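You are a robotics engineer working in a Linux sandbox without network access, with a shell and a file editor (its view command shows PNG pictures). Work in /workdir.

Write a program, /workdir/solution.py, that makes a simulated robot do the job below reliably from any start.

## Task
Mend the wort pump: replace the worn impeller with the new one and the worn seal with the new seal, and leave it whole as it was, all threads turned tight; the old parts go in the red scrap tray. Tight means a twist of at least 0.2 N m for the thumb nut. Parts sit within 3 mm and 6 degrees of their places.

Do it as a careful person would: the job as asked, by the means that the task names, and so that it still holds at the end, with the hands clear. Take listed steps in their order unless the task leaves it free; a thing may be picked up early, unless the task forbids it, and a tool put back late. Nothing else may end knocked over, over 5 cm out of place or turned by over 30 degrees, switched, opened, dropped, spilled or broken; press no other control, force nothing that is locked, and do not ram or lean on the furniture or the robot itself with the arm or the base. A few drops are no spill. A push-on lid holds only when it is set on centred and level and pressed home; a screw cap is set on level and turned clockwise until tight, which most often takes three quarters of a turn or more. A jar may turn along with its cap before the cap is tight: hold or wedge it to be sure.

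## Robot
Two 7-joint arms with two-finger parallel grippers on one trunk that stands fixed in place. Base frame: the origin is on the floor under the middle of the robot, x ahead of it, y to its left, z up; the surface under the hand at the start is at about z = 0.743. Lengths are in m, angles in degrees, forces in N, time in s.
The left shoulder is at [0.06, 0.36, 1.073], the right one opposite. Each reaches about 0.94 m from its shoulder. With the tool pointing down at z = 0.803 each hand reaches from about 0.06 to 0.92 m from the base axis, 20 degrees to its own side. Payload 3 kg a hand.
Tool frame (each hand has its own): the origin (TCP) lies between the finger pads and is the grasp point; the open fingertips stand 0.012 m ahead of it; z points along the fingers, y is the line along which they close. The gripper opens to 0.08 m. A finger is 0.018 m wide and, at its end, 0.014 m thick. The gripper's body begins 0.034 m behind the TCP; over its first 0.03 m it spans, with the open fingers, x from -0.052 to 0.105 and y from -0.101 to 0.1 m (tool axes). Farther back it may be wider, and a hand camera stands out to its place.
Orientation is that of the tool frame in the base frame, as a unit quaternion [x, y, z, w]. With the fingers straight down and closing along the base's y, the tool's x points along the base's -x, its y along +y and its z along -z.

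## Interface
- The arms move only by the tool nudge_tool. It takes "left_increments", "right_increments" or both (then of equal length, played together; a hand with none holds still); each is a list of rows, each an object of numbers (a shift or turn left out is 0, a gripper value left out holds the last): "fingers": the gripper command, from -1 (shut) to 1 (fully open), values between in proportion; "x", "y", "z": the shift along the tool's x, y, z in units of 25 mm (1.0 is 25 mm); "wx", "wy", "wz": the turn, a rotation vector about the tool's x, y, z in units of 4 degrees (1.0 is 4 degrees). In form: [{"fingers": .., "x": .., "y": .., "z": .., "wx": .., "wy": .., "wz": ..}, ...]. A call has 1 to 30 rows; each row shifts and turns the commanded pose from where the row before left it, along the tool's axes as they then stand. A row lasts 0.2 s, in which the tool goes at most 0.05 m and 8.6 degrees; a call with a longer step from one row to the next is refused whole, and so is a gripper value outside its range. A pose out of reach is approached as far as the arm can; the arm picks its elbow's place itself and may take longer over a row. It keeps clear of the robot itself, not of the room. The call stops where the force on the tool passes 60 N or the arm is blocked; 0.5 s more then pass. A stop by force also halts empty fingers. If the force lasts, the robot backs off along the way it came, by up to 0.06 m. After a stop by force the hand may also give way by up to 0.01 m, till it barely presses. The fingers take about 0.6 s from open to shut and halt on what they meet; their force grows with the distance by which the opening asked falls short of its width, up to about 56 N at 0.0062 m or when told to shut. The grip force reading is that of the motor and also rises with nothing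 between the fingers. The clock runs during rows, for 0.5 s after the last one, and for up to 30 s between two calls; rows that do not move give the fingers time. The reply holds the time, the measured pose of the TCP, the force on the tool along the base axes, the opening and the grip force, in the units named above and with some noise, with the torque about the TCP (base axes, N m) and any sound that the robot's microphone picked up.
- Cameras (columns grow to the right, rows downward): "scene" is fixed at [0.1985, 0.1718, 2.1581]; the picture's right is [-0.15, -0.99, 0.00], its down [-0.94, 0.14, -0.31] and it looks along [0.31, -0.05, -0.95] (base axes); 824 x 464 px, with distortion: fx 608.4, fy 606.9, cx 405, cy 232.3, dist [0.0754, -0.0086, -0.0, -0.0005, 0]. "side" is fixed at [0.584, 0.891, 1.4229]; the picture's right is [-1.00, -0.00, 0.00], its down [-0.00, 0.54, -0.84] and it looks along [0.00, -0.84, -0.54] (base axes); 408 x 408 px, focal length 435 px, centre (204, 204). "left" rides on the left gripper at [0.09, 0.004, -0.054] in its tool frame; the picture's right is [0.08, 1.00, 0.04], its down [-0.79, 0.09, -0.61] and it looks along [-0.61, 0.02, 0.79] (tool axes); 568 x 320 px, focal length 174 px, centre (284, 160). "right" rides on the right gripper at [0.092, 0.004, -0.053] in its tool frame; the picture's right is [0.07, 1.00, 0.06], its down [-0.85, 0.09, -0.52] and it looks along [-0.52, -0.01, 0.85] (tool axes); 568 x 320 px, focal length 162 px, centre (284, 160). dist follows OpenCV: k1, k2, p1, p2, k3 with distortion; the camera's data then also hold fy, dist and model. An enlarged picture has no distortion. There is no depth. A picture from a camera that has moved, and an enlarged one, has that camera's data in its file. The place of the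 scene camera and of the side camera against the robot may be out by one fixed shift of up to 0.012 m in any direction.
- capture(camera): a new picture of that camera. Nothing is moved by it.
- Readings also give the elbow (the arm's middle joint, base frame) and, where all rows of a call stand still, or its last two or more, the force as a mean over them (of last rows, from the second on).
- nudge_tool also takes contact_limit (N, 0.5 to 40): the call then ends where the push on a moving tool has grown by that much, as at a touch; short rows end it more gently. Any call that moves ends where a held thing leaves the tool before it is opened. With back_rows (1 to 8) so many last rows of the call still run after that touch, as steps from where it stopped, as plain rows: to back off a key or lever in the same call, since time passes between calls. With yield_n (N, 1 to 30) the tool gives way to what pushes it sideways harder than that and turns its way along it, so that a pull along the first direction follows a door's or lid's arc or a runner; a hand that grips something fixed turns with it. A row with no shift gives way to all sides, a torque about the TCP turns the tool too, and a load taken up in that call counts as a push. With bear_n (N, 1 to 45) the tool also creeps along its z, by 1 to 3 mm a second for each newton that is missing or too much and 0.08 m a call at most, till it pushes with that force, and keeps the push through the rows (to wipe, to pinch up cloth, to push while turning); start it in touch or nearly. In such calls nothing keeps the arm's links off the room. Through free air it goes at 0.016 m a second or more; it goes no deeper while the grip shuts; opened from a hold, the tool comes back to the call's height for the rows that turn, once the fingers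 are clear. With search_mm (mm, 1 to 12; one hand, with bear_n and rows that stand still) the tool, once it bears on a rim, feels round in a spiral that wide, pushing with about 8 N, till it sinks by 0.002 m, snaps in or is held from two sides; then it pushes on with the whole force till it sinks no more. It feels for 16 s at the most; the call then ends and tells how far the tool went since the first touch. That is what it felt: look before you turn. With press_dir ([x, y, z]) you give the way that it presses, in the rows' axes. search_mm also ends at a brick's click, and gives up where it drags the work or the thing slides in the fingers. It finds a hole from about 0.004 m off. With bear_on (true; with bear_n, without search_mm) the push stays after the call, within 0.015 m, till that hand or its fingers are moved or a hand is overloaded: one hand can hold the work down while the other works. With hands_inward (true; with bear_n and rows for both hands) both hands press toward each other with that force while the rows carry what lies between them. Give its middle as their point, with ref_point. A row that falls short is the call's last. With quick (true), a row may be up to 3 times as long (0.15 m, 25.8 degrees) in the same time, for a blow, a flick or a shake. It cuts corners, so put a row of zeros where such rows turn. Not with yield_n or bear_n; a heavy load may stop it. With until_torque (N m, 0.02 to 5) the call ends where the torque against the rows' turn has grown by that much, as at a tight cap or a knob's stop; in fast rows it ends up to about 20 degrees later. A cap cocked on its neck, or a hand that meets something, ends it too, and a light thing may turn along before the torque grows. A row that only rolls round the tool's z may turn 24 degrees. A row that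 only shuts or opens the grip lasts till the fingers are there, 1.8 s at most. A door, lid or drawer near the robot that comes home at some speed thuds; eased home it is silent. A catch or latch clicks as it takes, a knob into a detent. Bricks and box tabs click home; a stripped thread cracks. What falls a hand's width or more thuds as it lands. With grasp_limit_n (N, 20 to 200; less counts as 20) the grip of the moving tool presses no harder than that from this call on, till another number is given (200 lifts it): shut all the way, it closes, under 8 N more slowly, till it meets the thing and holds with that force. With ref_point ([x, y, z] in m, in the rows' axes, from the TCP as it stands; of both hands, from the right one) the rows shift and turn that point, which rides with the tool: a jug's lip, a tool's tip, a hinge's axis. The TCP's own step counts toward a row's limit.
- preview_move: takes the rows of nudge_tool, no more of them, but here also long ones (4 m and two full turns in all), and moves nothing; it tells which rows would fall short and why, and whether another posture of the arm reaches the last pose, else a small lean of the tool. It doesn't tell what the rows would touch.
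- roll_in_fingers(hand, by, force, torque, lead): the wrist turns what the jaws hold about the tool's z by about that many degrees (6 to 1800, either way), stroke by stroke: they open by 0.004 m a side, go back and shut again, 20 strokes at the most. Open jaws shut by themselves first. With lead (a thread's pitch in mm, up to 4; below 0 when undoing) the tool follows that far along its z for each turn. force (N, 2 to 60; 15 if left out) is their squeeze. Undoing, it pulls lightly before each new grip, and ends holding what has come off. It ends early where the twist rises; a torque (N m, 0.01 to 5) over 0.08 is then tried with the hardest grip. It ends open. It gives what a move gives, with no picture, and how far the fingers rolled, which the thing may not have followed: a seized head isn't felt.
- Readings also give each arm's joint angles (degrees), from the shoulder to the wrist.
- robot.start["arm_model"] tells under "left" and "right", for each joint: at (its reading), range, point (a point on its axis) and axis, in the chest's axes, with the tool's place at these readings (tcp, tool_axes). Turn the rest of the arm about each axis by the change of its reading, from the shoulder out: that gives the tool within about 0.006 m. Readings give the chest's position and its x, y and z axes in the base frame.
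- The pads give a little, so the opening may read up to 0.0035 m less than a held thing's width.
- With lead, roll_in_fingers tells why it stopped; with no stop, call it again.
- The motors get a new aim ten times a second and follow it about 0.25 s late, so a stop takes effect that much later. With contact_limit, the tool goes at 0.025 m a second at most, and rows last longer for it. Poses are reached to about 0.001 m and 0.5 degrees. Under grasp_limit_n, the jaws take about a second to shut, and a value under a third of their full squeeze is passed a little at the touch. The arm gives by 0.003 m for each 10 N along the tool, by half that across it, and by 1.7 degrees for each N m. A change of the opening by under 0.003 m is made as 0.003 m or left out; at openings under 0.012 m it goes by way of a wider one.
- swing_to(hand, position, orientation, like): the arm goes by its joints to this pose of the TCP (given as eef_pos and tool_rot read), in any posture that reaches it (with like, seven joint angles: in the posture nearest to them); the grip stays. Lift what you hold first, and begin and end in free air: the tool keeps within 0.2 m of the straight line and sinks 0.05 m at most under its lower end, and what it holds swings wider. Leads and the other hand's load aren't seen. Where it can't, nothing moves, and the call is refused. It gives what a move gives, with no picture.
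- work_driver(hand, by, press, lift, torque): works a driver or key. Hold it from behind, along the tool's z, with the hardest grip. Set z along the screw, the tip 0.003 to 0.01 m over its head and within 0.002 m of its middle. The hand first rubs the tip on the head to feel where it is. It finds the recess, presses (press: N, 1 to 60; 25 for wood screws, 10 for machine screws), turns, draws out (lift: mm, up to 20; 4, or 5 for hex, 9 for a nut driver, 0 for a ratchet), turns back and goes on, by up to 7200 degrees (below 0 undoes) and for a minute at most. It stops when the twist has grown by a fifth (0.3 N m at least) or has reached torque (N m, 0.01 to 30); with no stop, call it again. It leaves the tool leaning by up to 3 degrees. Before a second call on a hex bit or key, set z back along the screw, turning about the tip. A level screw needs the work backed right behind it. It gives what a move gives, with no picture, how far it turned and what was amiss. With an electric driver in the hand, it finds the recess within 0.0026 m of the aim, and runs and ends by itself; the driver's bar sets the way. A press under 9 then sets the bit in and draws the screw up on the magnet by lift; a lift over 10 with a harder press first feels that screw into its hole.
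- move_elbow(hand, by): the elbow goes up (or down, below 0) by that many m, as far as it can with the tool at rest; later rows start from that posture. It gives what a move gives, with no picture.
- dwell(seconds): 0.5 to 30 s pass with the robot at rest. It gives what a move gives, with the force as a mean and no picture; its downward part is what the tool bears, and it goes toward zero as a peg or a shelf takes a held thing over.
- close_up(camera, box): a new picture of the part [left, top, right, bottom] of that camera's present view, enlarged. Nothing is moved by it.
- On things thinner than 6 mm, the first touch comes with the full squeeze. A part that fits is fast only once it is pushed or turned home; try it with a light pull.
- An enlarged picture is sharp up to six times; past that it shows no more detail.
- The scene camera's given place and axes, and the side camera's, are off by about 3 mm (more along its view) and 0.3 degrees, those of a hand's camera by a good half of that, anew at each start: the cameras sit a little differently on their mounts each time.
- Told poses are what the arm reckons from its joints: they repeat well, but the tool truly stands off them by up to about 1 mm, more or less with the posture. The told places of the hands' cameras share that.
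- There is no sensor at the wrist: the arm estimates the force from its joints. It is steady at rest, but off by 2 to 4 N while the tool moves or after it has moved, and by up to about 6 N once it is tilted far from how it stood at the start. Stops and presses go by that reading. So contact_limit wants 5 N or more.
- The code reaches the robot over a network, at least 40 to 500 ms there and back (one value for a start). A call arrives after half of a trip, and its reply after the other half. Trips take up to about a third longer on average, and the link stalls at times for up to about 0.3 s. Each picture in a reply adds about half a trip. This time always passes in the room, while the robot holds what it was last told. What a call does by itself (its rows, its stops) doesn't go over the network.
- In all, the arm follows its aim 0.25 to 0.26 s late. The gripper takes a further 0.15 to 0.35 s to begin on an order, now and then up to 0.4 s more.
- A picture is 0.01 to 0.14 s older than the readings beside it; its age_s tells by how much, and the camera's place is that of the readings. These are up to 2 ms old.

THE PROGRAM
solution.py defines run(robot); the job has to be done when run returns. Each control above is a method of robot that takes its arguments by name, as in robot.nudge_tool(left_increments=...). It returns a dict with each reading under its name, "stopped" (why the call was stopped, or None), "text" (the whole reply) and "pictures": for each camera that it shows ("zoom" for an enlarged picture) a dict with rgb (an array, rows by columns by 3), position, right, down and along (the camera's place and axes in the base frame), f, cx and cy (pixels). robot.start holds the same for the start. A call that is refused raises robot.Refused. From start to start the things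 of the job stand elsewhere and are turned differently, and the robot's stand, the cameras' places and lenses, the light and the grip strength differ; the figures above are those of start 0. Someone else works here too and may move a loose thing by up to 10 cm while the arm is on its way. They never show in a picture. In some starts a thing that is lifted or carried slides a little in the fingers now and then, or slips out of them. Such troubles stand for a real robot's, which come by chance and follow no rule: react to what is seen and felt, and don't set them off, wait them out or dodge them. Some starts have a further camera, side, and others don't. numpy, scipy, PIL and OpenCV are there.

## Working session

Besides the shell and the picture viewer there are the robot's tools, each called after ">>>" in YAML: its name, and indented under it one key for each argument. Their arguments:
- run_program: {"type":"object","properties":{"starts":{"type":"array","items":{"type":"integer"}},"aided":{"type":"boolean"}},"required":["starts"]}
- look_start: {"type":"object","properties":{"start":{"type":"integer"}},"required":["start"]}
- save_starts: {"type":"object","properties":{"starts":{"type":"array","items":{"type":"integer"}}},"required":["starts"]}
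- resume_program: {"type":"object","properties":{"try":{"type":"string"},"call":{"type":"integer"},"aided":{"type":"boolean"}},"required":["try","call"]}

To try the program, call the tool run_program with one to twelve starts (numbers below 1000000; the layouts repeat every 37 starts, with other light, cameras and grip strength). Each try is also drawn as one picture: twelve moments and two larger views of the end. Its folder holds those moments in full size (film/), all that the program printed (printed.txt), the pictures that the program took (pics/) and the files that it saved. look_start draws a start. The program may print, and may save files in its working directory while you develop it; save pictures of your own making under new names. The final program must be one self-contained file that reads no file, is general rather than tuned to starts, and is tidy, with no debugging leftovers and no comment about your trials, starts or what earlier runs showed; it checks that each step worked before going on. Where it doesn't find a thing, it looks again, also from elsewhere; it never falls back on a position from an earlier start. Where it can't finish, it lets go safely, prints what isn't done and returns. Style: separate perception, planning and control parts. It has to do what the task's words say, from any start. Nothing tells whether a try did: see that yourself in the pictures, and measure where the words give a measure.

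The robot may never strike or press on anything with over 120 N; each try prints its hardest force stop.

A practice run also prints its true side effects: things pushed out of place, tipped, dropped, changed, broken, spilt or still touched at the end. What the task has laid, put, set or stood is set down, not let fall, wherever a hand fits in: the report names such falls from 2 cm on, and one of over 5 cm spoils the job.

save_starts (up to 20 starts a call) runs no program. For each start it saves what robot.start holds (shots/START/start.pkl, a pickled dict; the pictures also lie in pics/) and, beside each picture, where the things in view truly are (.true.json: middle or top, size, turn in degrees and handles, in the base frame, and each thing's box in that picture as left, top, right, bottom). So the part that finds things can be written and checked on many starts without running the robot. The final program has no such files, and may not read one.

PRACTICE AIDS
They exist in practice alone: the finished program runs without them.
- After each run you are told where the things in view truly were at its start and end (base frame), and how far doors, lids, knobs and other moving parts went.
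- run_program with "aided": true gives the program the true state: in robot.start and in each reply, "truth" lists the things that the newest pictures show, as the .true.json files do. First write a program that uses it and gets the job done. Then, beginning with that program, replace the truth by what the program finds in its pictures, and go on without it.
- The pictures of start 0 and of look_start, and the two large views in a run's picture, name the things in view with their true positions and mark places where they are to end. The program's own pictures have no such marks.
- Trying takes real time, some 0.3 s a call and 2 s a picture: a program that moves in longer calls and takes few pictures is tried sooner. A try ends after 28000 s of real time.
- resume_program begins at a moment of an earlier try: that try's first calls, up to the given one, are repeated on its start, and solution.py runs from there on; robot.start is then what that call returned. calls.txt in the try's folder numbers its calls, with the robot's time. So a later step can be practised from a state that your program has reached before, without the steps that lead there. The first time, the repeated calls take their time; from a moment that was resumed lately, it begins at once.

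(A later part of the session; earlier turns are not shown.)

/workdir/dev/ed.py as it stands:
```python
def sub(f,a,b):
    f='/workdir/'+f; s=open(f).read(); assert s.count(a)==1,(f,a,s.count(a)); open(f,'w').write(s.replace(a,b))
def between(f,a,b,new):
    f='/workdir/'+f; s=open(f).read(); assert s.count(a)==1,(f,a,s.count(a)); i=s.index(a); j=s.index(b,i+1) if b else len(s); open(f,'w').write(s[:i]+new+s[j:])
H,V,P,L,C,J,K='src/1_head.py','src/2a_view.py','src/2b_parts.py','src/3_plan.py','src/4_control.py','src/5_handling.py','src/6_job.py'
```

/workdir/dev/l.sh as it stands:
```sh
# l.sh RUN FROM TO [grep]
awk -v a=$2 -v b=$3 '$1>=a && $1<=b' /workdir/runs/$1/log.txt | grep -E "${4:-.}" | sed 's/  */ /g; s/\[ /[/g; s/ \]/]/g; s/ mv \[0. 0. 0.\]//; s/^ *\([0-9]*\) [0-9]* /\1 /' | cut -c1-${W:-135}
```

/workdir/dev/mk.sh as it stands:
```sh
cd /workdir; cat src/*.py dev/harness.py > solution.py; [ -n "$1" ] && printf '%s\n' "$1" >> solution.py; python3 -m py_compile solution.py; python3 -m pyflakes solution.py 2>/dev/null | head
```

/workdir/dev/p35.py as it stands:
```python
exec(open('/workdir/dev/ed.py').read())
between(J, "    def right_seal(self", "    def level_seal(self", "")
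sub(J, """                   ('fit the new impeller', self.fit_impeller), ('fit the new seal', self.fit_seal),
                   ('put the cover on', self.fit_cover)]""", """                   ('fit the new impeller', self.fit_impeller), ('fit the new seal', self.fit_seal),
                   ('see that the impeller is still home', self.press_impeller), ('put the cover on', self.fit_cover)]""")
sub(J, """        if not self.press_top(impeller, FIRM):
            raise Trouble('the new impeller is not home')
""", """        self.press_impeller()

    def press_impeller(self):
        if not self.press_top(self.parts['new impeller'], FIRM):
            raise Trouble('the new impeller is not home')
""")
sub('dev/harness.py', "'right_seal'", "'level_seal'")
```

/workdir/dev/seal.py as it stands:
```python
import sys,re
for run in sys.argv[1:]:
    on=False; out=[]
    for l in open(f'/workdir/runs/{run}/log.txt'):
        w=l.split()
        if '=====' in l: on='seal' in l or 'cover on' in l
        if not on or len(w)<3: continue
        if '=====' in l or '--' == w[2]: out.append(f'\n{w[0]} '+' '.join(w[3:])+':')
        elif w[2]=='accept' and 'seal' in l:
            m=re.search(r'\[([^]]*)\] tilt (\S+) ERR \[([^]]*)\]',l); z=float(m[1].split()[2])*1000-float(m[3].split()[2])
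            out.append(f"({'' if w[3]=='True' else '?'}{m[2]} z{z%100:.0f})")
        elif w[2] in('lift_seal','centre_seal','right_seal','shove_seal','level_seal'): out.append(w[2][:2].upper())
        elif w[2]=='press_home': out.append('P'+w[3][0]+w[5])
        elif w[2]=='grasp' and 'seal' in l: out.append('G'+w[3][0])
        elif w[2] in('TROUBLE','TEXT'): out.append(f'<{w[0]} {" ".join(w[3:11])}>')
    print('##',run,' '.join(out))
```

>>> run_program:
  starts: [45,55,58,62,63,66,68,69,70,71,73,74]
  aided: true

```text
start 45: the program ran to its end; ended at 1570 s after 813 calls; force stops 0; side effects: none; picture: runs/079_start45/film.png
truly, at the start (base frame, m): new impeller middle [0.73, 0.115, 0.756], turned 72.0 degrees; new seal middle [0.702, 0.464, 0.754], turned 45.0 degrees; pump cover middle [0.701, 0.257, 0.898], turned -77.0 degrees; thumb nut middle [0.747, 0.252, 0.894], turned -77.0 degrees; thumb nut middle [0.688, 0.31, 0.895], turned 10.0 degrees; thumb nut middle [0.661, 0.233, 0.894], turned -77.0 degrees; scrap tray top [0.814, -0.061, 0.74], turned -74.0 degrees; seal rest middle [0.699, 0.46, 0.744], turned -44.0 degrees
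truly, at the end (base frame, m): new impeller middle [0.699, 0.263, 0.864], turned -24.0 degrees; new seal middle [0.699, 0.262, 0.865], turned 23.0 degrees; pump cover middle [0.7, 0.257, 0.898], turned -77.0 degrees; thumb nut middle [0.53, 0.365, 0.755], turned 118.0 degrees; thumb nut middle [0.576, 0.111, 0.755], turned -111.0 degrees; thumb nut middle [0.5, 0.26, 0.755], turned 119.0 degrees; worn impeller middle [0.846, -0.048, 0.761], turned -136.0 degrees; worn seal middle [0.775, -0.083, 0.743], turned -88.0 degrees; scrap tray top [0.814, -0.061, 0.74], turned -74.0 degrees; seal rest middle [0.699, 0.46, 0.744], turned -44.0 degrees; leaflet middle [1.02, 0.226, 0.876], turned -66.0 degrees; red scrap tray middle [0.814, -0.061, 0.752], turned -74.0 degrees
The pump is mended.

start 55: the program ran to its end; ended at 1695 s after 878 calls; force stops 0; side effects: none; picture: runs/079_start55/film.png
truly, at the start (base frame, m): new impeller middle [0.473, 0.46, 0.761], turned 36.0 degrees; new seal middle [0.675, 0.437, 0.76], turned 55.0 degrees; pump cover middle [0.638, 0.206, 0.9], turned -84.0 degrees; thumb nut middle [0.682, 0.196, 0.897], turned 8.0 degrees; thumb nut middle [0.632, 0.259, 0.896], turned 90.0 degrees; thumb nut middle [0.596, 0.187, 0.896], turned 54.0 degrees; scrap tray top [0.609, -0.077, 0.746], turned -82.0 degrees; red scrap tray middle [0.609, -0.077, 0.757], turned -82.0 degrees
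truly, at the end (base frame, m): new impeller middle [0.637, 0.212, 0.867], turned -30.0 degrees; new seal middle [0.637, 0.212, 0.867], turned 84.0 degrees; pump cover middle [0.638, 0.206, 0.9], turned -84.0 degrees; thumb nut middle [0.471, 0.11, 0.76], turned 171.0 degrees; thumb nut middle [0.5, 0.35, 0.76], turned -150.0 degrees; thumb nut middle [0.44, 0.214, 0.76], turned 161.0 degrees; worn impeller middle [0.569, -0.083, 0.766], turned -69.0 degrees; worn seal middle [0.65, -0.062, 0.748], turned 139.0 degrees; scrap tray top [0.609, -0.077, 0.746], turned -82.0 degrees; seal rest middle [0.677, 0.438, 0.749], turned -33.0 degrees; leaflet middle [0.965, 0.233, 0.873], turned -81.0 degrees; red scrap tray middle [0.609, -0.077, 0.757], turned -82.0 degrees
The pump is mended.

start 58: the program ran to its end; ended at 1771 s after 895 calls; force stops 0; side effects: none; picture: runs/079_start58/film.png
truly, at the start (base frame, m): new impeller middle [0.903, 0.298, 0.755], turned 14.0 degrees; new seal middle [0.651, 0.441, 0.753], turned 41.0 degrees; pump cover middle [0.676, 0.183, 0.896], turned -87.0 degrees; thumb nut middle [0.72, 0.17, 0.893], turned -136.0 degrees; thumb nut middle [0.673, 0.236, 0.893], turned 98.0 degrees; thumb nut middle [0.633, 0.166, 0.892], turned 133.0 degrees; scrap tray top [0.659, -0.255, 0.739], turned -63.0 degrees; seal rest middle [0.651, 0.441, 0.743], turned -47.0 degrees
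truly, at the end (base frame, m): new impeller middle [0.676, 0.188, 0.863], turned 145.0 degrees; new seal middle [0.676, 0.189, 0.862], turned 16.0 degrees; pump cover middle [0.676, 0.184, 0.896], turned -87.0 degrees; thumb nut middle [0.577, 0.025, 0.754], turned 118.0 degrees; thumb nut middle [0.5, 0.274, 0.754], turned -67.0 degrees; thumb nut middle [0.485, 0.14, 0.754], turned -123.0 degrees; worn impeller middle [0.692, -0.233, 0.759], turned -117.0 degrees; worn seal middle [0.616, -0.262, 0.741], turned -36.0 degrees; scrap tray top [0.659, -0.255, 0.739], turned -63.0 degrees; seal rest middle [0.651, 0.441, 0.743], turned -47.0 degrees; leaflet middle [1.005, -0.024, 0.873], turned -101.0 degrees
Setback: the new impeller slipped out of the fingers.
The pump is mended.

start 62: the program ran to its end; ended at 2333 s after 1192 calls; force stops 0; side effects: none; picture: runs/079_start62/film.png
truly, at the start (base frame, m): new impeller middle [0.87, 0.382, 0.773], turned 23.0 degrees; new seal middle [0.806, 0.486, 0.769], turned -13.0 degrees; pump cover middle [0.714, 0.26, 0.933], turned -82.0 degrees; thumb nut middle [0.766, 0.251, 0.931], turned -98.0 degrees; thumb nut middle [0.706, 0.321, 0.931], turned -145.0 degrees; thumb nut middle [0.667, 0.237, 0.929], turned -140.0 degrees; scrap tray top [0.703, -0.149, 0.754], turned -68.0 degrees
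truly, at the end (base frame, m): new impeller middle [0.713, 0.267, 0.9], turned 26.0 degrees; new seal middle [0.714, 0.266, 0.895], turned -28.0 degrees; pump cover middle [0.714, 0.26, 0.933], turned -82.0 degrees; thumb nut middle [0.53, 0.364, 0.772], turned 173.0 degrees; thumb nut middle [0.666, 0.065, 0.772], turned 96.0 degrees; thumb nut middle [0.581, 0.139, 0.762], turned -55.0 degrees; worn impeller middle [0.659, -0.158, 0.777], turned -67.0 degrees; worn seal middle [0.745, -0.136, 0.756], turned -82.0 degrees; scrap tray top [0.703, -0.15, 0.754], turned -68.0 degrees; seal rest middle [0.808, 0.486, 0.758], turned -102.0 degrees; leaflet middle [1.058, 0.102, 0.885], turned -66.0 degrees
Setback: the nut 3 slipped out of the fingers.
Setback: the new seal does not go home.
The pump is mended.

start 63: the program ran to its end; ended at 1519 s after 739 calls; force stops 0; side effects: none; picture: runs/079_start63/film.png
truly, at the start (base frame, m): new impeller middle [0.509, 0.178, 0.755], turned -89.0 degrees; new seal middle [0.75, 0.316, 0.751], turned 2.0 degrees; pump cover middle [0.633, 0.108, 0.905], turned -89.0 degrees; thumb nut middle [0.679, 0.093, 0.901], turned 72.0 degrees; thumb nut middle [0.632, 0.165, 0.901], turned -89.0 degrees; thumb nut middle [0.586, 0.092, 0.902], turned -129.0 degrees; worn impeller middle [0.633, 0.114, 0.868], turned -89.0 degrees; scrap tray top [0.661, -0.274, 0.737], turned -68.0 degrees; seal rest middle [0.748, 0.315, 0.741], turned -82.0 degrees; red scrap tray middle [0.661, -0.274, 0.748], turned -68.0 degrees; leaflet middle [0.927, -0.014, 0.874], turned -83.0 degrees
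truly, at the end (base frame, m): new impeller middle [0.632, 0.114, 0.871], turned -95.0 degrees; new seal middle [0.633, 0.114, 0.869], turned -16.0 degrees; pump cover middle [0.633, 0.108, 0.905], turned -90.0 degrees; thumb nut middle [0.529, 0.289, 0.754], turned -168.0 degrees; thumb nut middle [0.455, 0.019, 0.754], turned 1.0 degrees; thumb nut middle [0.545, -0.069, 0.754], turned 126.0 degrees; worn impeller middle [0.622, -0.292, 0.759], turned -103.0 degrees; worn seal middle [0.707, -0.257, 0.74], turned -118.0 degrees; scrap tray top [0.661, -0.274, 0.737], turned -68.0 degrees; seal rest middle [0.748, 0.315, 0.741], turned -82.0 degrees; leaflet middle [0.927, -0.014, 0.874], turned -83.0 degrees
The pump is mended.

start 66: the program ran to its end; ended at 1517 s after 817 calls; force stops 0; side effects: none; picture: runs/079_start66/film.png
truly, at the start (base frame, m): new impeller middle [0.559, 0.17, 0.751], turned -44.0 degrees; new seal middle [0.675, 0.328, 0.749], turned 150.0 degrees; pump cover middle [0.696, 0.195, 0.896], turned -88.0 degrees; thumb nut middle [0.742, 0.181, 0.892], turned 0.0 degrees; thumb nut middle [0.695, 0.25, 0.893], turned 89.0 degrees; thumb nut middle [0.652, 0.178, 0.891], turned -88.0 degrees; scrap tray top [0.747, -0.164, 0.734], turned -139.0 degrees
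truly, at the end (base frame, m): new impeller middle [0.696, 0.2, 0.861], turned -84.0 degrees; new seal middle [0.697, 0.2, 0.861], turned 140.0 degrees; pump cover middle [0.697, 0.195, 0.896], turned -88.0 degrees; thumb nut middle [0.592, 0.037, 0.75], turned 162.0 degrees; thumb nut middle [0.515, 0.289, 0.75], turned -76.0 degrees; thumb nut middle [0.499, 0.079, 0.75], turned -58.0 degrees; worn impeller middle [0.779, -0.197, 0.755], turned -71.0 degrees; worn seal middle [0.714, -0.135, 0.737], turned -96.0 degrees; scrap tray top [0.747, -0.164, 0.734], turned -139.0 degrees; seal rest middle [0.671, 0.323, 0.738], turned -114.0 degrees; leaflet middle [1.073, 0.1, 0.854], turned -86.0 degrees
The pump is mended.

start 68: the program ran to its end; ended at 1269 s after 696 calls; force stops 0; side effects: none; picture: runs/079_start68/film.png
truly, at the start (base frame, m): new impeller middle [0.924, 0.325, 0.753], turned -160.0 degrees; new seal middle [0.626, 0.314, 0.749], turned 28.0 degrees; pump cover middle [0.665, 0.146, 0.903], turned -79.0 degrees; thumb nut middle [0.713, 0.139, 0.899], turned 116.0 degrees; thumb nut middle [0.654, 0.202, 0.9], turned 43.0 degrees; thumb nut middle [0.622, 0.122, 0.9], turned 127.0 degrees; worn seal middle [0.664, 0.152, 0.867], turned -79.0 degrees; scrap tray top [0.649, -0.157, 0.735], turned -107.0 degrees; red scrap tray middle [0.649, -0.157, 0.745], turned -107.0 degrees
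truly, at the end (base frame, m): new impeller middle [0.664, 0.152, 0.866], turned 160.0 degrees; new seal middle [0.664, 0.152, 0.867], turned 13.0 degrees; pump cover middle [0.664, 0.146, 0.903], turned -79.0 degrees; thumb nut middle [0.47, 0.096, 0.752], turned -139.0 degrees; thumb nut middle [0.485, 0.245, 0.752], turned -137.0 degrees; thumb nut middle [0.515, 0.005, 0.752], turned -55.0 degrees; worn impeller middle [0.604, -0.144, 0.756], turned -34.0 degrees; worn seal middle [0.695, -0.149, 0.737], turned -123.0 degrees; scrap tray top [0.649, -0.157, 0.735], turned -107.0 degrees; seal rest middle [0.63, 0.314, 0.739], turned -79.0 degrees; red scrap tray middle [0.649, -0.157, 0.745], turned -107.0 degrees; leaflet middle [1.049, 0.046, 0.861], turned -74.0 degrees
The pump is mended.

start 69: the program ran to its end; ended at 1377 s after 721 calls; force stops 0; side effects: none; picture: runs/079_start69/film.png
truly, at the start (base frame, m): new impeller middle [0.723, 0.05, 0.764], turned 66.0 degrees; new seal middle [0.783, 0.312, 0.761], turned -51.0 degrees; pump cover middle [0.677, 0.206, 0.919], turned -85.0 degrees; thumb nut middle [0.726, 0.194, 0.915], turned -122.0 degrees; thumb nut middle [0.672, 0.265, 0.916], turned -69.0 degrees; thumb nut middle [0.631, 0.185, 0.916], turned -123.0 degrees; worn impeller middle [0.677, 0.212, 0.881], turned -85.0 degrees; scrap tray top [0.739, -0.14, 0.746], turned -79.0 degrees; red scrap tray middle [0.739, -0.14, 0.756], turned -79.0 degrees
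truly, at the end (base frame, m): new impeller middle [0.677, 0.212, 0.881], turned 156.0 degrees; new seal middle [0.677, 0.212, 0.882], turned -66.0 degrees; pump cover middle [0.677, 0.206, 0.919], turned -85.0 degrees; thumb nut middle [0.561, 0.381, 0.763], turned -3.0 degrees; thumb nut middle [0.576, 0.037, 0.763], turned 98.0 degrees; thumb nut middle [0.486, 0.139, 0.763], turned 58.0 degrees; worn impeller middle [0.782, -0.131, 0.768], turned -85.0 degrees; worn seal middle [0.698, -0.148, 0.748], turned -121.0 degrees; scrap tray top [0.739, -0.14, 0.746], turned -79.0 degrees; seal rest middle [0.78, 0.311, 0.75], turned -122.0 degrees; leaflet middle [0.986, 0.098, 0.873], turned -83.0 degrees
The pump is mended.

start 70: the program ran to its end; ended at 1460 s after 746 calls; force stops 0; side effects: pump impeller old was dropped, not set down; picture: runs/079_start70/film.png
truly, at the start (base frame, m): new impeller middle [0.589, 0.115, 0.758], turned -103.0 degrees; new seal middle [0.617, 0.283, 0.754], turned -157.0 degrees; pump cover middle [0.692, 0.076, 0.912], turned -78.0 degrees; thumb nut middle [0.742, 0.069, 0.908], turned -78.0 degrees; thumb nut middle [0.68, 0.133, 0.909], turned -166.0 degrees; thumb nut middle [0.648, 0.05, 0.909], turned -74.0 degrees; worn seal middle [0.69, 0.081, 0.876], turned -78.0 degrees; scrap tray top [0.712, -0.213, 0.741], turned -29.0 degrees; seal rest middle [0.619, 0.285, 0.744], turned -60.0 degrees
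truly, at the end (base frame, m): new impeller middle [0.589, 0.115, 0.758], turned -103.0 degrees; new seal middle [0.617, 0.283, 0.754], turned -157.0 degrees; pump cover middle [0.426, 0.195, 0.77], turned -78.0 degrees; thumb nut middle [0.59, -0.1, 0.757], turned 12.0 degrees; thumb nut middle [0.515, -0.025, 0.757], turned 75.0 degrees; thumb nut middle [0.425, 0.035, 0.757], turned 106.0 degrees; worn seal middle [0.69, 0.081, 0.876], turned -78.0 degrees; scrap tray top [0.712, -0.213, 0.741], turned -29.0 degrees
Setback: the worn impeller slipped out of the fingers.
Setback: the worn impeller slipped out of the fingers.
Setback: the worn impeller was not found.
Not done: scrap the worn impeller, scrap the worn seal, fit the new impeller, fit the new seal, put the cover on.

start 71: the program ran to its end; ended at 1196 s after 692 calls; force stops 0; side effects: none; picture: runs/079_start71/film.png
truly, at the start (base frame, m): new impeller middle [0.811, 0.353, 0.767], turned -27.0 degrees; new seal middle [0.666, 0.497, 0.764], turned -161.0 degrees; pump cover middle [0.709, 0.255, 0.913], turned -76.0 degrees; thumb nut middle [0.757, 0.25, 0.909], turned 99.0 degrees; thumb nut middle [0.696, 0.308, 0.908], turned -76.0 degrees; thumb nut middle [0.669, 0.229, 0.909], turned 20.0 degrees; worn seal middle [0.708, 0.26, 0.878], turned -76.0 degrees; scrap tray top [0.747, -0.138, 0.75], turned -37.0 degrees; seal rest middle [0.664, 0.495, 0.754], turned -93.0 degrees
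truly, at the end (base frame, m): new impeller middle [0.708, 0.26, 0.877], turned 106.0 degrees; new seal middle [0.708, 0.26, 0.878], turned 164.0 degrees; pump cover middle [0.71, 0.254, 0.913], turned -76.0 degrees; thumb nut middle [0.516, 0.214, 0.766], turned -79.0 degrees; thumb nut middle [0.53, 0.35, 0.766], turned 118.0 degrees; thumb nut middle [0.664, 0.064, 0.766], turned -84.0 degrees; worn impeller middle [0.737, -0.169, 0.769], turned -69.0 degrees; worn seal middle [0.768, -0.096, 0.752], turned -93.0 degrees; scrap tray top [0.747, -0.138, 0.75], turned -37.0 degrees; seal rest middle [0.664, 0.495, 0.754], turned -93.0 degrees; leaflet middle [1.064, 0.129, 0.877], turned -64.0 degrees
Setback: the cover slipped out of the fingers.
Setback: the worn impeller slipped out of the fingers.
The pump is mended.

start 73: the program ran to its end; ended at 1676 s after 799 calls; force stops 0; side effects: none; picture: runs/079_start73/film.png
truly, at the start (base frame, m): new impeller middle [0.577, 0.106, 0.761], turned -85.0 degrees; new seal middle [0.832, 0.177, 0.759], turned -22.0 degrees; pump cover middle [0.691, 0.013, 0.908], turned -100.0 degrees; thumb nut middle [0.733, -0.01, 0.904], turned -100.0 degrees; thumb nut middle [0.7, 0.068, 0.905], turned 25.0 degrees; thumb nut middle [0.643, 0.006, 0.904], turned -100.0 degrees; scrap tray top [0.559, -0.249, 0.744], turned -114.0 degrees
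truly, at the end (base frame, m): new impeller middle [0.691, 0.019, 0.873], turned -100.0 degrees; new seal middle [0.692, 0.019, 0.873], turned 12.0 degrees; pump cover middle [0.691, 0.014, 0.908], turned -100.0 degrees; thumb nut middle [0.5, -0.041, 0.76], turned -69.0 degrees; thumb nut middle [0.649, 0.214, 0.76], turned -138.0 degrees; thumb nut middle [0.47, 0.064, 0.76], turned -69.0 degrees; worn impeller middle [0.514, -0.228, 0.765], turned -114.0 degrees; worn seal middle [0.595, -0.276, 0.746], turned -50.0 degrees; scrap tray top [0.559, -0.249, 0.744], turned -114.0 degrees; seal rest middle [0.831, 0.173, 0.748], turned -113.0 degrees; leaflet middle [1.011, -0.108, 0.865], turned -113.0 degrees; red scrap tray middle [0.559, -0.249, 0.754], turned -114.0 degrees
Setback: the cover slipped out of the fingers.
The pump is mended.

start 74: the program ran to its end; ended at 845 s after 497 calls; force stops 7, the hardest at 64 N; side effects: none; picture: runs/079_start74/film.png
truly, at the start (base frame, m): new impeller middle [0.571, 0.304, 0.766], turned 157.0 degrees; new seal middle [0.792, 0.355, 0.761], turned -165.0 degrees; pump cover middle [0.68, 0.163, 0.924], turned -89.0 degrees; thumb nut middle [0.729, 0.147, 0.92], turned 138.0 degrees; thumb nut middle [0.679, 0.223, 0.92], turned -109.0 degrees; thumb nut middle [0.632, 0.145, 0.92], turned 109.0 degrees; worn impeller middle [0.68, 0.169, 0.885], turned -89.0 degrees; scrap tray top [0.69, -0.105, 0.748], turned -105.0 degrees
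truly, at the end (base frame, m): new impeller middle [0.529, 0.19, 0.766], turned 25.0 degrees; new seal middle [0.792, 0.355, 0.761], turned -165.0 degrees; pump cover middle [0.442, 0.419, 0.778], turned -89.0 degrees; thumb nut middle [0.471, 0.169, 0.765], turned -118.0 degrees; thumb nut middle [0.5, 0.065, 0.765], turned -18.0 degrees; thumb nut middle [0.65, 0.393, 0.765], turned -132.0 degrees; worn impeller middle [0.648, -0.091, 0.77], turned -89.0 degrees; worn seal middle [0.728, -0.115, 0.75], turned -71.0 degrees; scrap tray top [0.69, -0.105, 0.748], turned -105.0 degrees
Setback: the new impeller does not go home.
Setback: the new impeller does not go home.
Setback: the new impeller does not go home.
Setback: the new impeller slipped out of the fingers.
Setback: the left hand was stopped on its way: stopped in row 20 (left hand): the force on the tool passed its limit at 60 N (the readings are from after the stop); the commanded pose is now the measured one.
Setback: the left hand was stopped on its way: stopped in row 6 (left hand): the force on the tool passed its limit at 60 N (the readings are from after the stop); the commanded pose is now the measured one.
Not done: fit the new impeller, fit the new seal, put the cover on.
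```

```bash
cd /workdir && sed -i 's/(J,/(K,/' dev/p35.py && python3 dev/p35.py && sh dev/mk.sh && cp -r src dev/src_079 && wc -l solution.py; sh dev/l.sh 079_start70 230 800 | head -60
```

```text
2325 solution.py
231 accept True cover [0.691 0.081 0.913] tilt 0/0 ERR [-0.1 -0.9 0.6] dy -0.6 mv [-0. -0.1 0.] confirm 0.80
235 gauge l y-78 l0 w23.6 cover [0.691 0.081 0.913] tilt 0/0 ERR [0. -0.8 0.6] dy -0.4 sup 0.77
235 grasp True l y-78 l0 w23.6 cover [0.691 0.081 0.913] tilt 0/0 ERR [0. -0.8 0.6] dy -0.4 
239 gauge l y-78 l0 w23.6 cover [0.425 0.201 0.832] tilt 0/0 ERR [0.3 0. -0.1] dy -0.4 sup 0.95
246 accept True cover [0.425 0.201 0.771] tilt 0/0 ERR [0.3 0.1 0.7] dy -0.3 mv [-0.3 0.3 0.] confirm 0.97
246 ===== scrap the worn impeller
250 accept True worn impeller [0.691 0.081 0.875] tilt 0/0 ERR [0.6 -0. -0.3] dy -1.0 mv [-0. -0.4 0.] confirm 0.81
254 gauge l y-86 l0 w45.2 worn impeller [0.69 0.081 0.875] tilt 0/0 ERR [0.4 0.4 -0.3] dy -1.0 sup 0.55
254 grasp True l y-86 l0 w45.2 worn impeller [0.69 0.081 0.875] tilt 0/0 ERR [0.4 0.4 -0.3] dy -1.0 
255 !SLID worn impeller [0.2 -0.6 22.7] [0.1 0.1 48.] tilt 0 4
255 TROUBLE the worn impeller slipped out of the fingers
264 accept True worn impeller [0.69 0.083 0.906] tilt 4/4 ERR [-0.3 2.1 2.4] dy -3.0 mv [-2.1 1.7 31.7] look_on_pump 0.74
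264 ===== scrap the worn impeller
267 accept True worn impeller [0.689 0.084 0.906] tilt 4/4 ERR [-0.6 2.6 1.9] dy -2.7 mv [-0.3 0.2 -0.6] confirm 0.76
271 gauge l y-81 l0 w45.2 worn impeller [0.688 0.083 0.906] tilt 4/4 ERR [-2. 2.4 1.9] dy -2.7 sup 0.59
271 grasp True l y-81 l0 w45.2 worn impeller [0.688 0.083 0.906] tilt 4/4 ERR [-2. 2.4 1.9] dy -2.7 
272 !SLID worn impeller [-2.7 1.6 24.7] [-3.5 1.3 28.7] tilt 4 5
273 !MOVED worn impeller [0.69 0.08 0.98] -> [0.249 -0.172 0.693] -66.0 -95.0 160
273 TEXT heard: thud
273 TROUBLE the worn impeller slipped out of the fingers
274 !MOVED worn impeller [0.249 -0.172 0.693] -> [0.052 -0.204 0.068] -95.0 -96.0 180
274 TEXT heard: thud
285 accept False worn impeller [0.488 -0.143 0.987] tilt 4/180 ERR [435.9 61.1 918.7] dy 22.3 (stale) search 0.00
299 accept False worn impeller [0.488 -0.143 0.987] tilt 4/180 ERR [435.9 61.1 918.7] dy 22.3 (stale) search 0.00
325 accept False worn impeller [0.488 -0.143 0.987] tilt 4/180 ERR [435.9 61.1 918.7] dy 22.3 (stale) search 0.00
439 accept True worn impeller [0.617 0.266 0.762] tilt 90/180 ERR [564.8 470.1 694.5] dy -4.6 (stale) mv [139.9 389.4 -246.3] search 0.
439 ===== scrap the worn impeller
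442 accept False worn impeller [0.617 0.266 0.762] tilt 90/180 ERR [564.8 470.1 694.5] dy -4.6 (stale) confirm 0.00
452 accept False worn impeller [0.617 0.266 0.762] tilt 90/180 ERR [564.8 470.1 694.5] dy -4.6 (stale) search 0.00
463 accept True worn impeller [0.731 0.15 0.765] tilt 85/180 ERR [678.8 353.8 697.4] dy 1.1 (stale) mv [109.1 -117.8 5.1] search 0.66
472 accept False worn impeller [0.731 0.15 0.765] tilt 85/180 ERR [678.8 353.8 697.4] dy 1.1 (stale) search 0.00
481 accept False worn impeller [0.731 0.15 0.765] tilt 85/180 ERR [678.8 353.8 697.4] dy 1.1 (stale) search 0.00
490 accept True worn impeller [1.061 0.095 0.759] tilt 81/180 ERR [1009.4 298.9 690.9] dy -7.8 (stale) mv [329.6 -54.9 -5.1] search 0.7
497 accept False worn impeller [1.061 0.095 0.759] tilt 81/180 ERR [1009.4 298.9 690.9] dy -7.8 (stale) search 0.00
508 accept False worn impeller [1.061 0.095 0.759] tilt 81/180 ERR [1009.4 298.9 690.9] dy -7.8 (stale) search 0.00
512 accept True worn impeller [0.964 -0.06 0.757] tilt 76/180 ERR [912.3 144.4 689.] dy -17.2 (stale) mv [-100. -154.5 0.] search 0.80
518 accept True worn impeller [0.964 -0.054 0.758] tilt 78/180 ERR [911.5 149.7 689.8] dy 22.3 (stale) mv [19.8 30. 0.] search 0.69
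525 accept True worn impeller [0.964 -0.06 0.757] tilt 76/180 ERR [912.1 144.3 689.1] dy -16.6 (stale) mv [-20.1 -30.1 0.] search 0.66
532 accept False worn impeller [0.964 -0.06 0.757] tilt 76/180 ERR [912.1 144.3 689.1] dy -16.6 (stale) search 0.00
545 accept False worn impeller [0.964 -0.06 0.757] tilt 76/180 ERR [912.1 144.3 689.1] dy -16.6 (stale) search 0.00
571 accept True worn impeller [1.062 0.095 0.759] tilt 82/180 ERR [1009.7 299.4 691.2] dy -5.9 (stale) mv [100.8 155. 0.] search 0.65
578 accept False worn impeller [1.062 0.095 0.759] tilt 82/180 ERR [1009.7 299.4 691.2] dy -5.9 (stale) search 0.00
589 accept False worn impeller [1.062 0.095 0.759] tilt 82/180 ERR [1009.7 299.4 691.2] dy -5.9 (stale) search 0.00
612 accept True worn impeller [1.168 0.169 0.76] tilt 84/180 ERR [1115.8 372.6 692.2] dy 4.6 (stale) mv [108.3 73.7 0.] search 0.68
618 accept False worn impeller [1.168 0.169 0.76] tilt 84/180 ERR [1115.8 372.6 692.2] dy 4.6 (stale) search 0.00
629 accept False worn impeller [1.168 0.169 0.76] tilt 84/180 ERR [1115.8 372.6 692.2] dy 4.6 (stale) search 0.00
652 accept False worn impeller [1.168 0.169 0.76] tilt 84/180 ERR [1115.8 372.6 692.2] dy 4.6 (stale) search 0.00
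741 accept False worn impeller [1.168 0.169 0.76] tilt 84/180 ERR [1115.8 372.6 692.2] dy 4.6 (stale) search 0.00
741 TROUBLE the worn impeller was not found
```

```bash
cd /workdir && sh dev/l.sh 079_start74 220 800 | head -70; python3 dev/seal.py 079_start62 079_start58 079_start63 2>&1 | cut -c1-600
```

```text
238 gauge l y75 l0 w27.4 nut 3 [0.631 0.146 0.964] tilt 0/0 ERR [-0.4 1.8 -0.5] sup 0.95
241 gauge l y75 l0 w27.4 nut 3 [0.65 0.394 0.824] tilt 1/0 ERR [-0.9 1.5 -0.3] sup 0.96
248 accept True nut 3 [0.649 0.394 0.765] tilt 0/0 ERR [-0.7 1.3 -0.1] mv [-0.9 0.1 0.] confirm 0.95
248 ===== take the cover off
252 accept True cover [0.68 0.17 0.924] tilt 0/0 ERR [-0.2 0.7 -0.1] dy 0.2 mv [-0.2 -0. 0.] confirm 0.69
256 gauge l y-89 l0 w24.3 cover [0.68 0.17 0.924] tilt 0/0 ERR [0.2 0.7 -0.1] dy 0.1 sup 0.76
256 grasp True l y-89 l0 w24.3 cover [0.68 0.17 0.924] tilt 0/0 ERR [0.2 0.7 -0.1] dy 0.1 
260 gauge l y-89 l0 w24.3 cover [0.439 0.425 0.838] tilt 0/0 ERR [-0.6 0.1 -0.4] dy -0.1 sup 0.88
267 accept True cover [0.44 0.426 0.778] tilt 0/0 ERR [-1.9 0.4 0.1] dy 0.1 mv [-0.9 0.2 0.] confirm 0.96
267 ===== scrap the worn impeller
271 accept True worn impeller [0.679 0.17 0.885] tilt 0/0 ERR [-0.6 1. -0.] dy -6.0 mv [-0.5 0. 0.] confirm 0.78
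275 gauge l y-42 l0 w45.6 worn impeller [0.68 0.17 0.885] tilt 0/0 ERR [-0.2 0.9 -0.] dy -6.0 sup 0.52
275 grasp True l y-42 l0 w45.6 worn impeller [0.68 0.17 0.885] tilt 0/0 ERR [-0.2 0.9 -0.] dy -6.0 
278 check_tray True l y-42 l0 w45.6 worn impeller [0.65 -0.091 0.83] tilt 0/1 ERR [-0.2 0.9 -0.4] dy -6.0 
279 gauge l y-42 l0 w45.6 worn impeller [0.653 -0.094 0.825] tilt 5/1 ERR [3.4 -2.3 -5.5] dy -8.0 mv [5.3 -4.4 -5.1] sup 0.70
280 !SLID worn impeller [-1.2 -0.6 23.5] [-1.1 -0.2 23.6] tilt 0 6
286 accept True worn impeller [0.647 -0.09 0.77] tilt 0/0 ERR [-0.8 0.9 -0.] dy -6.0 mv [-1.8 1.9 0.] confirm 0.80
286 ===== scrap the worn seal
296 lift_seal worn seal [0.68 0.17 0.886] tilt 0/20 ERR [-7.1 17. -5.5] 
298 accept True worn seal [0.687 0.154 0.892] tilt 20/20 ERR [0.3 0.7 -0.3] mv [7.8 -17.1 5.1] look_on_pump 0.87
304 gauge l y-27 l0 w4.9 worn seal [0.686 0.155 0.895] tilt 18/18 ERR [-1.3 3.1 2.1] mv [-1.6 1.5 3.4] sup 0.78
304 grasp True l y-27 l0 w4.9 worn seal [0.686 0.155 0.895] tilt 18/18 ERR [-1.3 3.1 2.1] 
307 !SLID worn seal [0.5 -28.6 13.4] [1. -28.6 12.3] tilt 18 9
308 gauge l y-42 l14 w4.9 worn seal [0.486 -0.059 0.812] tilt 9/9 ERR [-0. 0.5 -0.3] mv [0.3 -2.7 -0.6] sup 0.70
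311 !SLID worn seal [1. -28.6 12.3] [-0.2 -28.7 9.8] tilt 9 3
315 accept True worn seal [0.486 -0.056 0.746] tilt 0/0 ERR [-0.1 0.2 -0.1] mv [0.7 -1. 0.] confirm 0.98
321 accept True worn seal [0.486 -0.055 0.746] tilt 0/0 ERR [-0.2 0.8 -0.1] mv [-0.1 0.5 0.] confirm 0.99
325 gauge r y90 l0 w4.2 worn seal [0.485 -0.055 0.747] tilt 0/0 ERR [0.1 -0.6 0.6] mv [-0.8 0.6 0.7] sup 0.90
325 grasp True r y90 l0 w4.2 worn seal [0.485 -0.055 0.747] tilt 0/0 ERR [0.1 -0.6 0.6] 
328 check_tray True r y120 l0 w4.2 worn seal [0.729 -0.114 0.811] tilt 1/0 ERR [-0.4 -0.4 0.5] 
329 gauge r y120 l0 w4.2 worn seal [0.729 -0.114 0.811] tilt 1/0 ERR [0.9 0.2 0.1] mv [0.3 0.6 -0.4] sup 0.94
336 accept True worn seal [0.728 -0.114 0.75] tilt 0/0 ERR [0.2 0.8 -0.1] mv [0.1 -0.3 0.] confirm 0.99
336 ===== fit the new impeller
342 accept True new impeller [0.57 0.304 0.766] tilt 0/0 ERR [-0.9 0.4 -0.] dy -0.4 mv [-1. -0.8 0.] confirm 0.84
346 gauge l y-30 l0 w46.4 new impeller [0.57 0.304 0.766] tilt 0/0 ERR [-0.9 0.4 -0.] dy -0.4 sup 0.72
346 grasp True l y-30 l0 w46.4 new impeller [0.57 0.304 0.766] tilt 0/0 ERR [-0.9 0.4 -0.] dy -0.4 
349 gauge l y-42 l0 w46.4 new impeller [0.68 0.169 0.955] tilt 0/0 ERR [0.1 0.9 -0.2] dy 0.2 sup 0.64
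353 !SLID new impeller [-0.7 0.1 22.8] [0.3 -0. 22.6] tilt 0 4
353 enter l y-42 l0 w46.0 new impeller [0.68 0.168 0.927] tilt 4/4 ERR [0. 0.1 -0.2] dy -3.6 
354 !SLID new impeller [0.3 -0. 22.6] [-0.8 -0.4 22.9] tilt 4 1
356 !SLID new impeller [-0.8 -0.4 22.9] [1.6 -0.8 22.5] tilt 1 4
359 TROUBLE the new impeller does not go home
360 !SLID new impeller [1.6 -0.8 22.5] [-0.8 -0.2 22.8] tilt 4 1
362 gauge l y-42 l0 w45.6 new impeller [0.509 0.275 0.802] tilt 1/1 ERR [-0.8 0.5 -0.2] dy -0.9 mv [-0.3 0. -0.4] sup 0.73
369 accept True new impeller [0.515 0.275 0.766] tilt 0/0 ERR [-0.8 0.2 -0.] dy 0.1 mv [-0.1 0.2 0.] confirm 0.85
369 ===== fit the new impeller
371 accept True new impeller [0.515 0.275 0.766] tilt 0/0 ERR [-0.8 0.3 -0.] dy 0.2 mv [-0.1 0.3 0.] confirm 0.87
375 gauge l y-37 l0 w46.4 new impeller [0.515 0.275 0.766] tilt 0/0 ERR [-0.8 -0. -0.] dy 0.1 sup 0.67
375 grasp True l y-37 l0 w46.4 new impeller [0.515 0.275 0.766] tilt 0/0 ERR [-0.8 -0. -0.] dy 0.1 
378 gauge l y-42 l0 w46.4 new impeller [0.68 0.17 0.955] tilt 0/0 ERR [0.1 0.4 -0.3] dy -0.0 sup 0.66
382 enter l y-43 l0 w46.4 new impeller [0.68 0.169 0.927] tilt 1/1 ERR [0.5 0.5 -0.6] dy -1.4 
384 !SLID new impeller [-0.8 0.5 24.] [0.1 -1. 23.5] tilt 0 3
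385 !SLID new impeller [0.1 -1. 23.5] [1.4 -0.6 22.9] tilt 3 7
387 TROUBLE the new impeller does not go home
388 !SLID new impeller [1.4 -0.6 22.9] [-2. -0.4 23.9] tilt 7 1
390 gauge l y-43 l0 w46.0 new impeller [0.512 0.28 0.796] tilt 2/2 ERR [-0.3 0.5 -0.6] dy 0.1 mv [-0.5 0.3 -0.1] sup 0.75
397 accept True new impeller [0.515 0.275 0.766] tilt 0/0 ERR [-1.5 -0.1 -0.] dy -0.7 mv [-0.3 -0.1 0.] confirm 0.87
397 ===== fit the new impeller
399 accept True new impeller [0.515 0.275 0.766] tilt 0/0 ERR [-1.1 -0. -0.] dy -0.6 mv [0.1 -0.1 0.] confirm 0.82
403 gauge l y-42 l0 w46.4 new impeller [0.515 0.275 0.766] tilt 0/0 ERR [-1.1 0.1 -0.] dy -0.9 sup 0.65
403 grasp True l y-42 l0 w46.4 new impeller [0.515 0.275 0.766] tilt 0/0 ERR [-1.1 0.1 -0.] dy -0.9 
406 gauge l y-42 l0 w46.4 new impeller [0.68 0.171 0.955] tilt 0/0 ERR [-0.2 0.6 -0.1] dy -0.9 sup 0.63
410 !SLID new impeller [-0.9 0.7 23.4] [-0.5 -0.4 22.6] tilt 0 3
410 enter l y-43 l0 w46.4 new impeller [0.681 0.169 0.927] tilt 0/3 ERR [-0. 0.6 -0.8] dy -1.2 
413 !SLID new impeller [-0.5 -0.4 22.6] [1.4 -0.4 22.1] tilt 3 7
415 TEXT stopped in row 2 (left hand): the force on the tool passed its limit at 61 N (the readings are from after the stop); the comma
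419 TEXT stopped in row 2 (left hand): the force on the tool passed its limit at 62 N (the readings are from after the stop); the comma
423 TEXT stopped in row 2 (left hand): the force on the tool passed its limit at 62 N (the readings are from after the stop); the comma
427 TEXT stopped in row 2 (left hand): the force on the tool passed its limit at 64 N (the readings are from after the stop); the comma
431 TEXT stopped in row 2 (left hand): the force on the tool passed its limit at 62 N (the readings are from after the stop); the comma
## 079_start62 
263 scrap the worn seal: LI (21/22 z1) GT (0/0 z56) 
339 fit the new seal: (0/0 z69) GT (11/12 z1) (3/3 z3) PF8.0 CE (1/0 z2) PT-0.1 PT-0.1 (1/0 z95) 
410 put the cover on: 
410 again 0: LI (11/12 z1) (3/4 z3) PF7.9 CE (1/1 z3) PT-0.2 PT-0.1 (1/0 z95) 
474 again 1: LI (3/3 z3) PF8.4 CE (3/3 z3) PF7.2 CE (1/0 z3) PT-0.0 PT-0.0 (2/0 z95) 
536 again 2: LI (12/12 z2) (2/3 z4) PF7.8 CE (1/0 z3) PT-0.3 PT-0.2 (1/0 z95) 
606 again 3: LI (13/13 z2) (7/6 z3) (10/11 z1) (2/1 z4) PF8.6 CE (1/0 z4) PF8.6 CE (2/0 z4) PF8.4 CE (1/0 z4) PF8.0 CE (1/0 z2) PF7.5 CE (1/0 z3) PT-0.3 PT-0.1 (1/0 z95) 
788 again 4: LI (12/12 z2) (7/7 z3) (4/3 z3) PF8.2 CE (3/4 z3) PF8.2 CE (2/2 z4) PF7.8 CE (1/0 z3) PT-0.3 PT-0.1 (1/0 z95) 
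916 again 5: LI (14/13 z2) (2/3 z4) PF7.5 CE (1/0 z5) PF9.2 CE (1/0 z4) PF8.9 CE (1/1 z4) PF8.8 CE (1/1 z4) PF8.9 CE (1/1 z4) PF8.7 CE (1/1 z4) PF8.7 CE (1/1 z4) PF8.6 CE (2/1 z4) PF4.9 CE <1125 the new seal does not go home> (2/1 z0) PF4.3 CE (2/1 z100) PT-0.0 PT-0.0 (1/0 z96)
## 079_start58 
290 scrap the worn seal: LI (21/21 z67) SH (19/20 z67) GT (0/0 z37) (0/0 z37) GF (?0/0 z37) (?0/0 z37) (0/0 z37) (0/0 z37) GT (0/0 z41) 
458 fit the new seal: (0/0 z53) GT (6/6 z67) (3/3 z68) PT-0.1 PT-0.2 (1/0 z62) 
511 put the cover on: 
511 again 0: LI (4/4 z70) PF7.9 CE (2/2 z70) PT-0.3 PF7.2 CE (15/15 z69) (2/2 z70) PF7.3 CE (2/1 z67) PT-0.1 PT0.0 (1/0 z62) 
604 again 1: LI (15/14 z69) (6/7 z67) (13/12 z68) (3/2 z68) PT-0.1 PT-0.1 (1/0 z62) 
678 again 2: LI (5/5 z70) PT-0.4 PF7.0 CE (7/7 z66) (3/3 z69) PT0.1 PT-0.2 (1/0 z62) 
741 again 3: LI (13/13 z68) (3/3 z68) PT-0.1 PT-0.3 (1/0 z62) 
783 again 4: LI (14/13 z68) (3/3 z69) PT-0.1 PT-0.3 (1/0 z62) 
829 again 5: LI (13/13 z69) (2/1 z70) PT-0.4 PT-0.3 (1/0 z62)
## 079_start63 
288 scrap the worn seal: LI (20/20 z75) GT (0/0 z36) (0/0 z36) GT (0/0 z40) 
366 fit the new seal: (0/0 z51) GT (13/12 z76) (1/1 z76) PT-0.2 PT-0.3 (2/0 z69) 
416 put the cover on: 
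416 again 0: LI (6/6 z77) (4/4 z75) PT-0.2 PT0.0 (1/0 z69) 
457 again 1: LI (15/15 z78) (5/6 z75) (2/2 z76) PT-0.2 PT-0.2 (2/0 z69) 
514 again 2: LI (9/9 z77) (1/2 z77) PT-0.1 PT-0.3 (2/0 z69) 
558 again 3: LI (9/9 z76) (4/4 z76) PT-0.1 PT-0.2 (2/0 z69) 
601 again 4: LI (7/6 z77) (1/1 z76) PT0.0 PT-0.1 (19/0 z69) (2/0 z69) PT-0.2 PT-0.2 (2/0 z69) 
670 again 5: LI (12/12 z76) (3/3 z76) PT0.0 PT-0.1 (2/0 z69)
```

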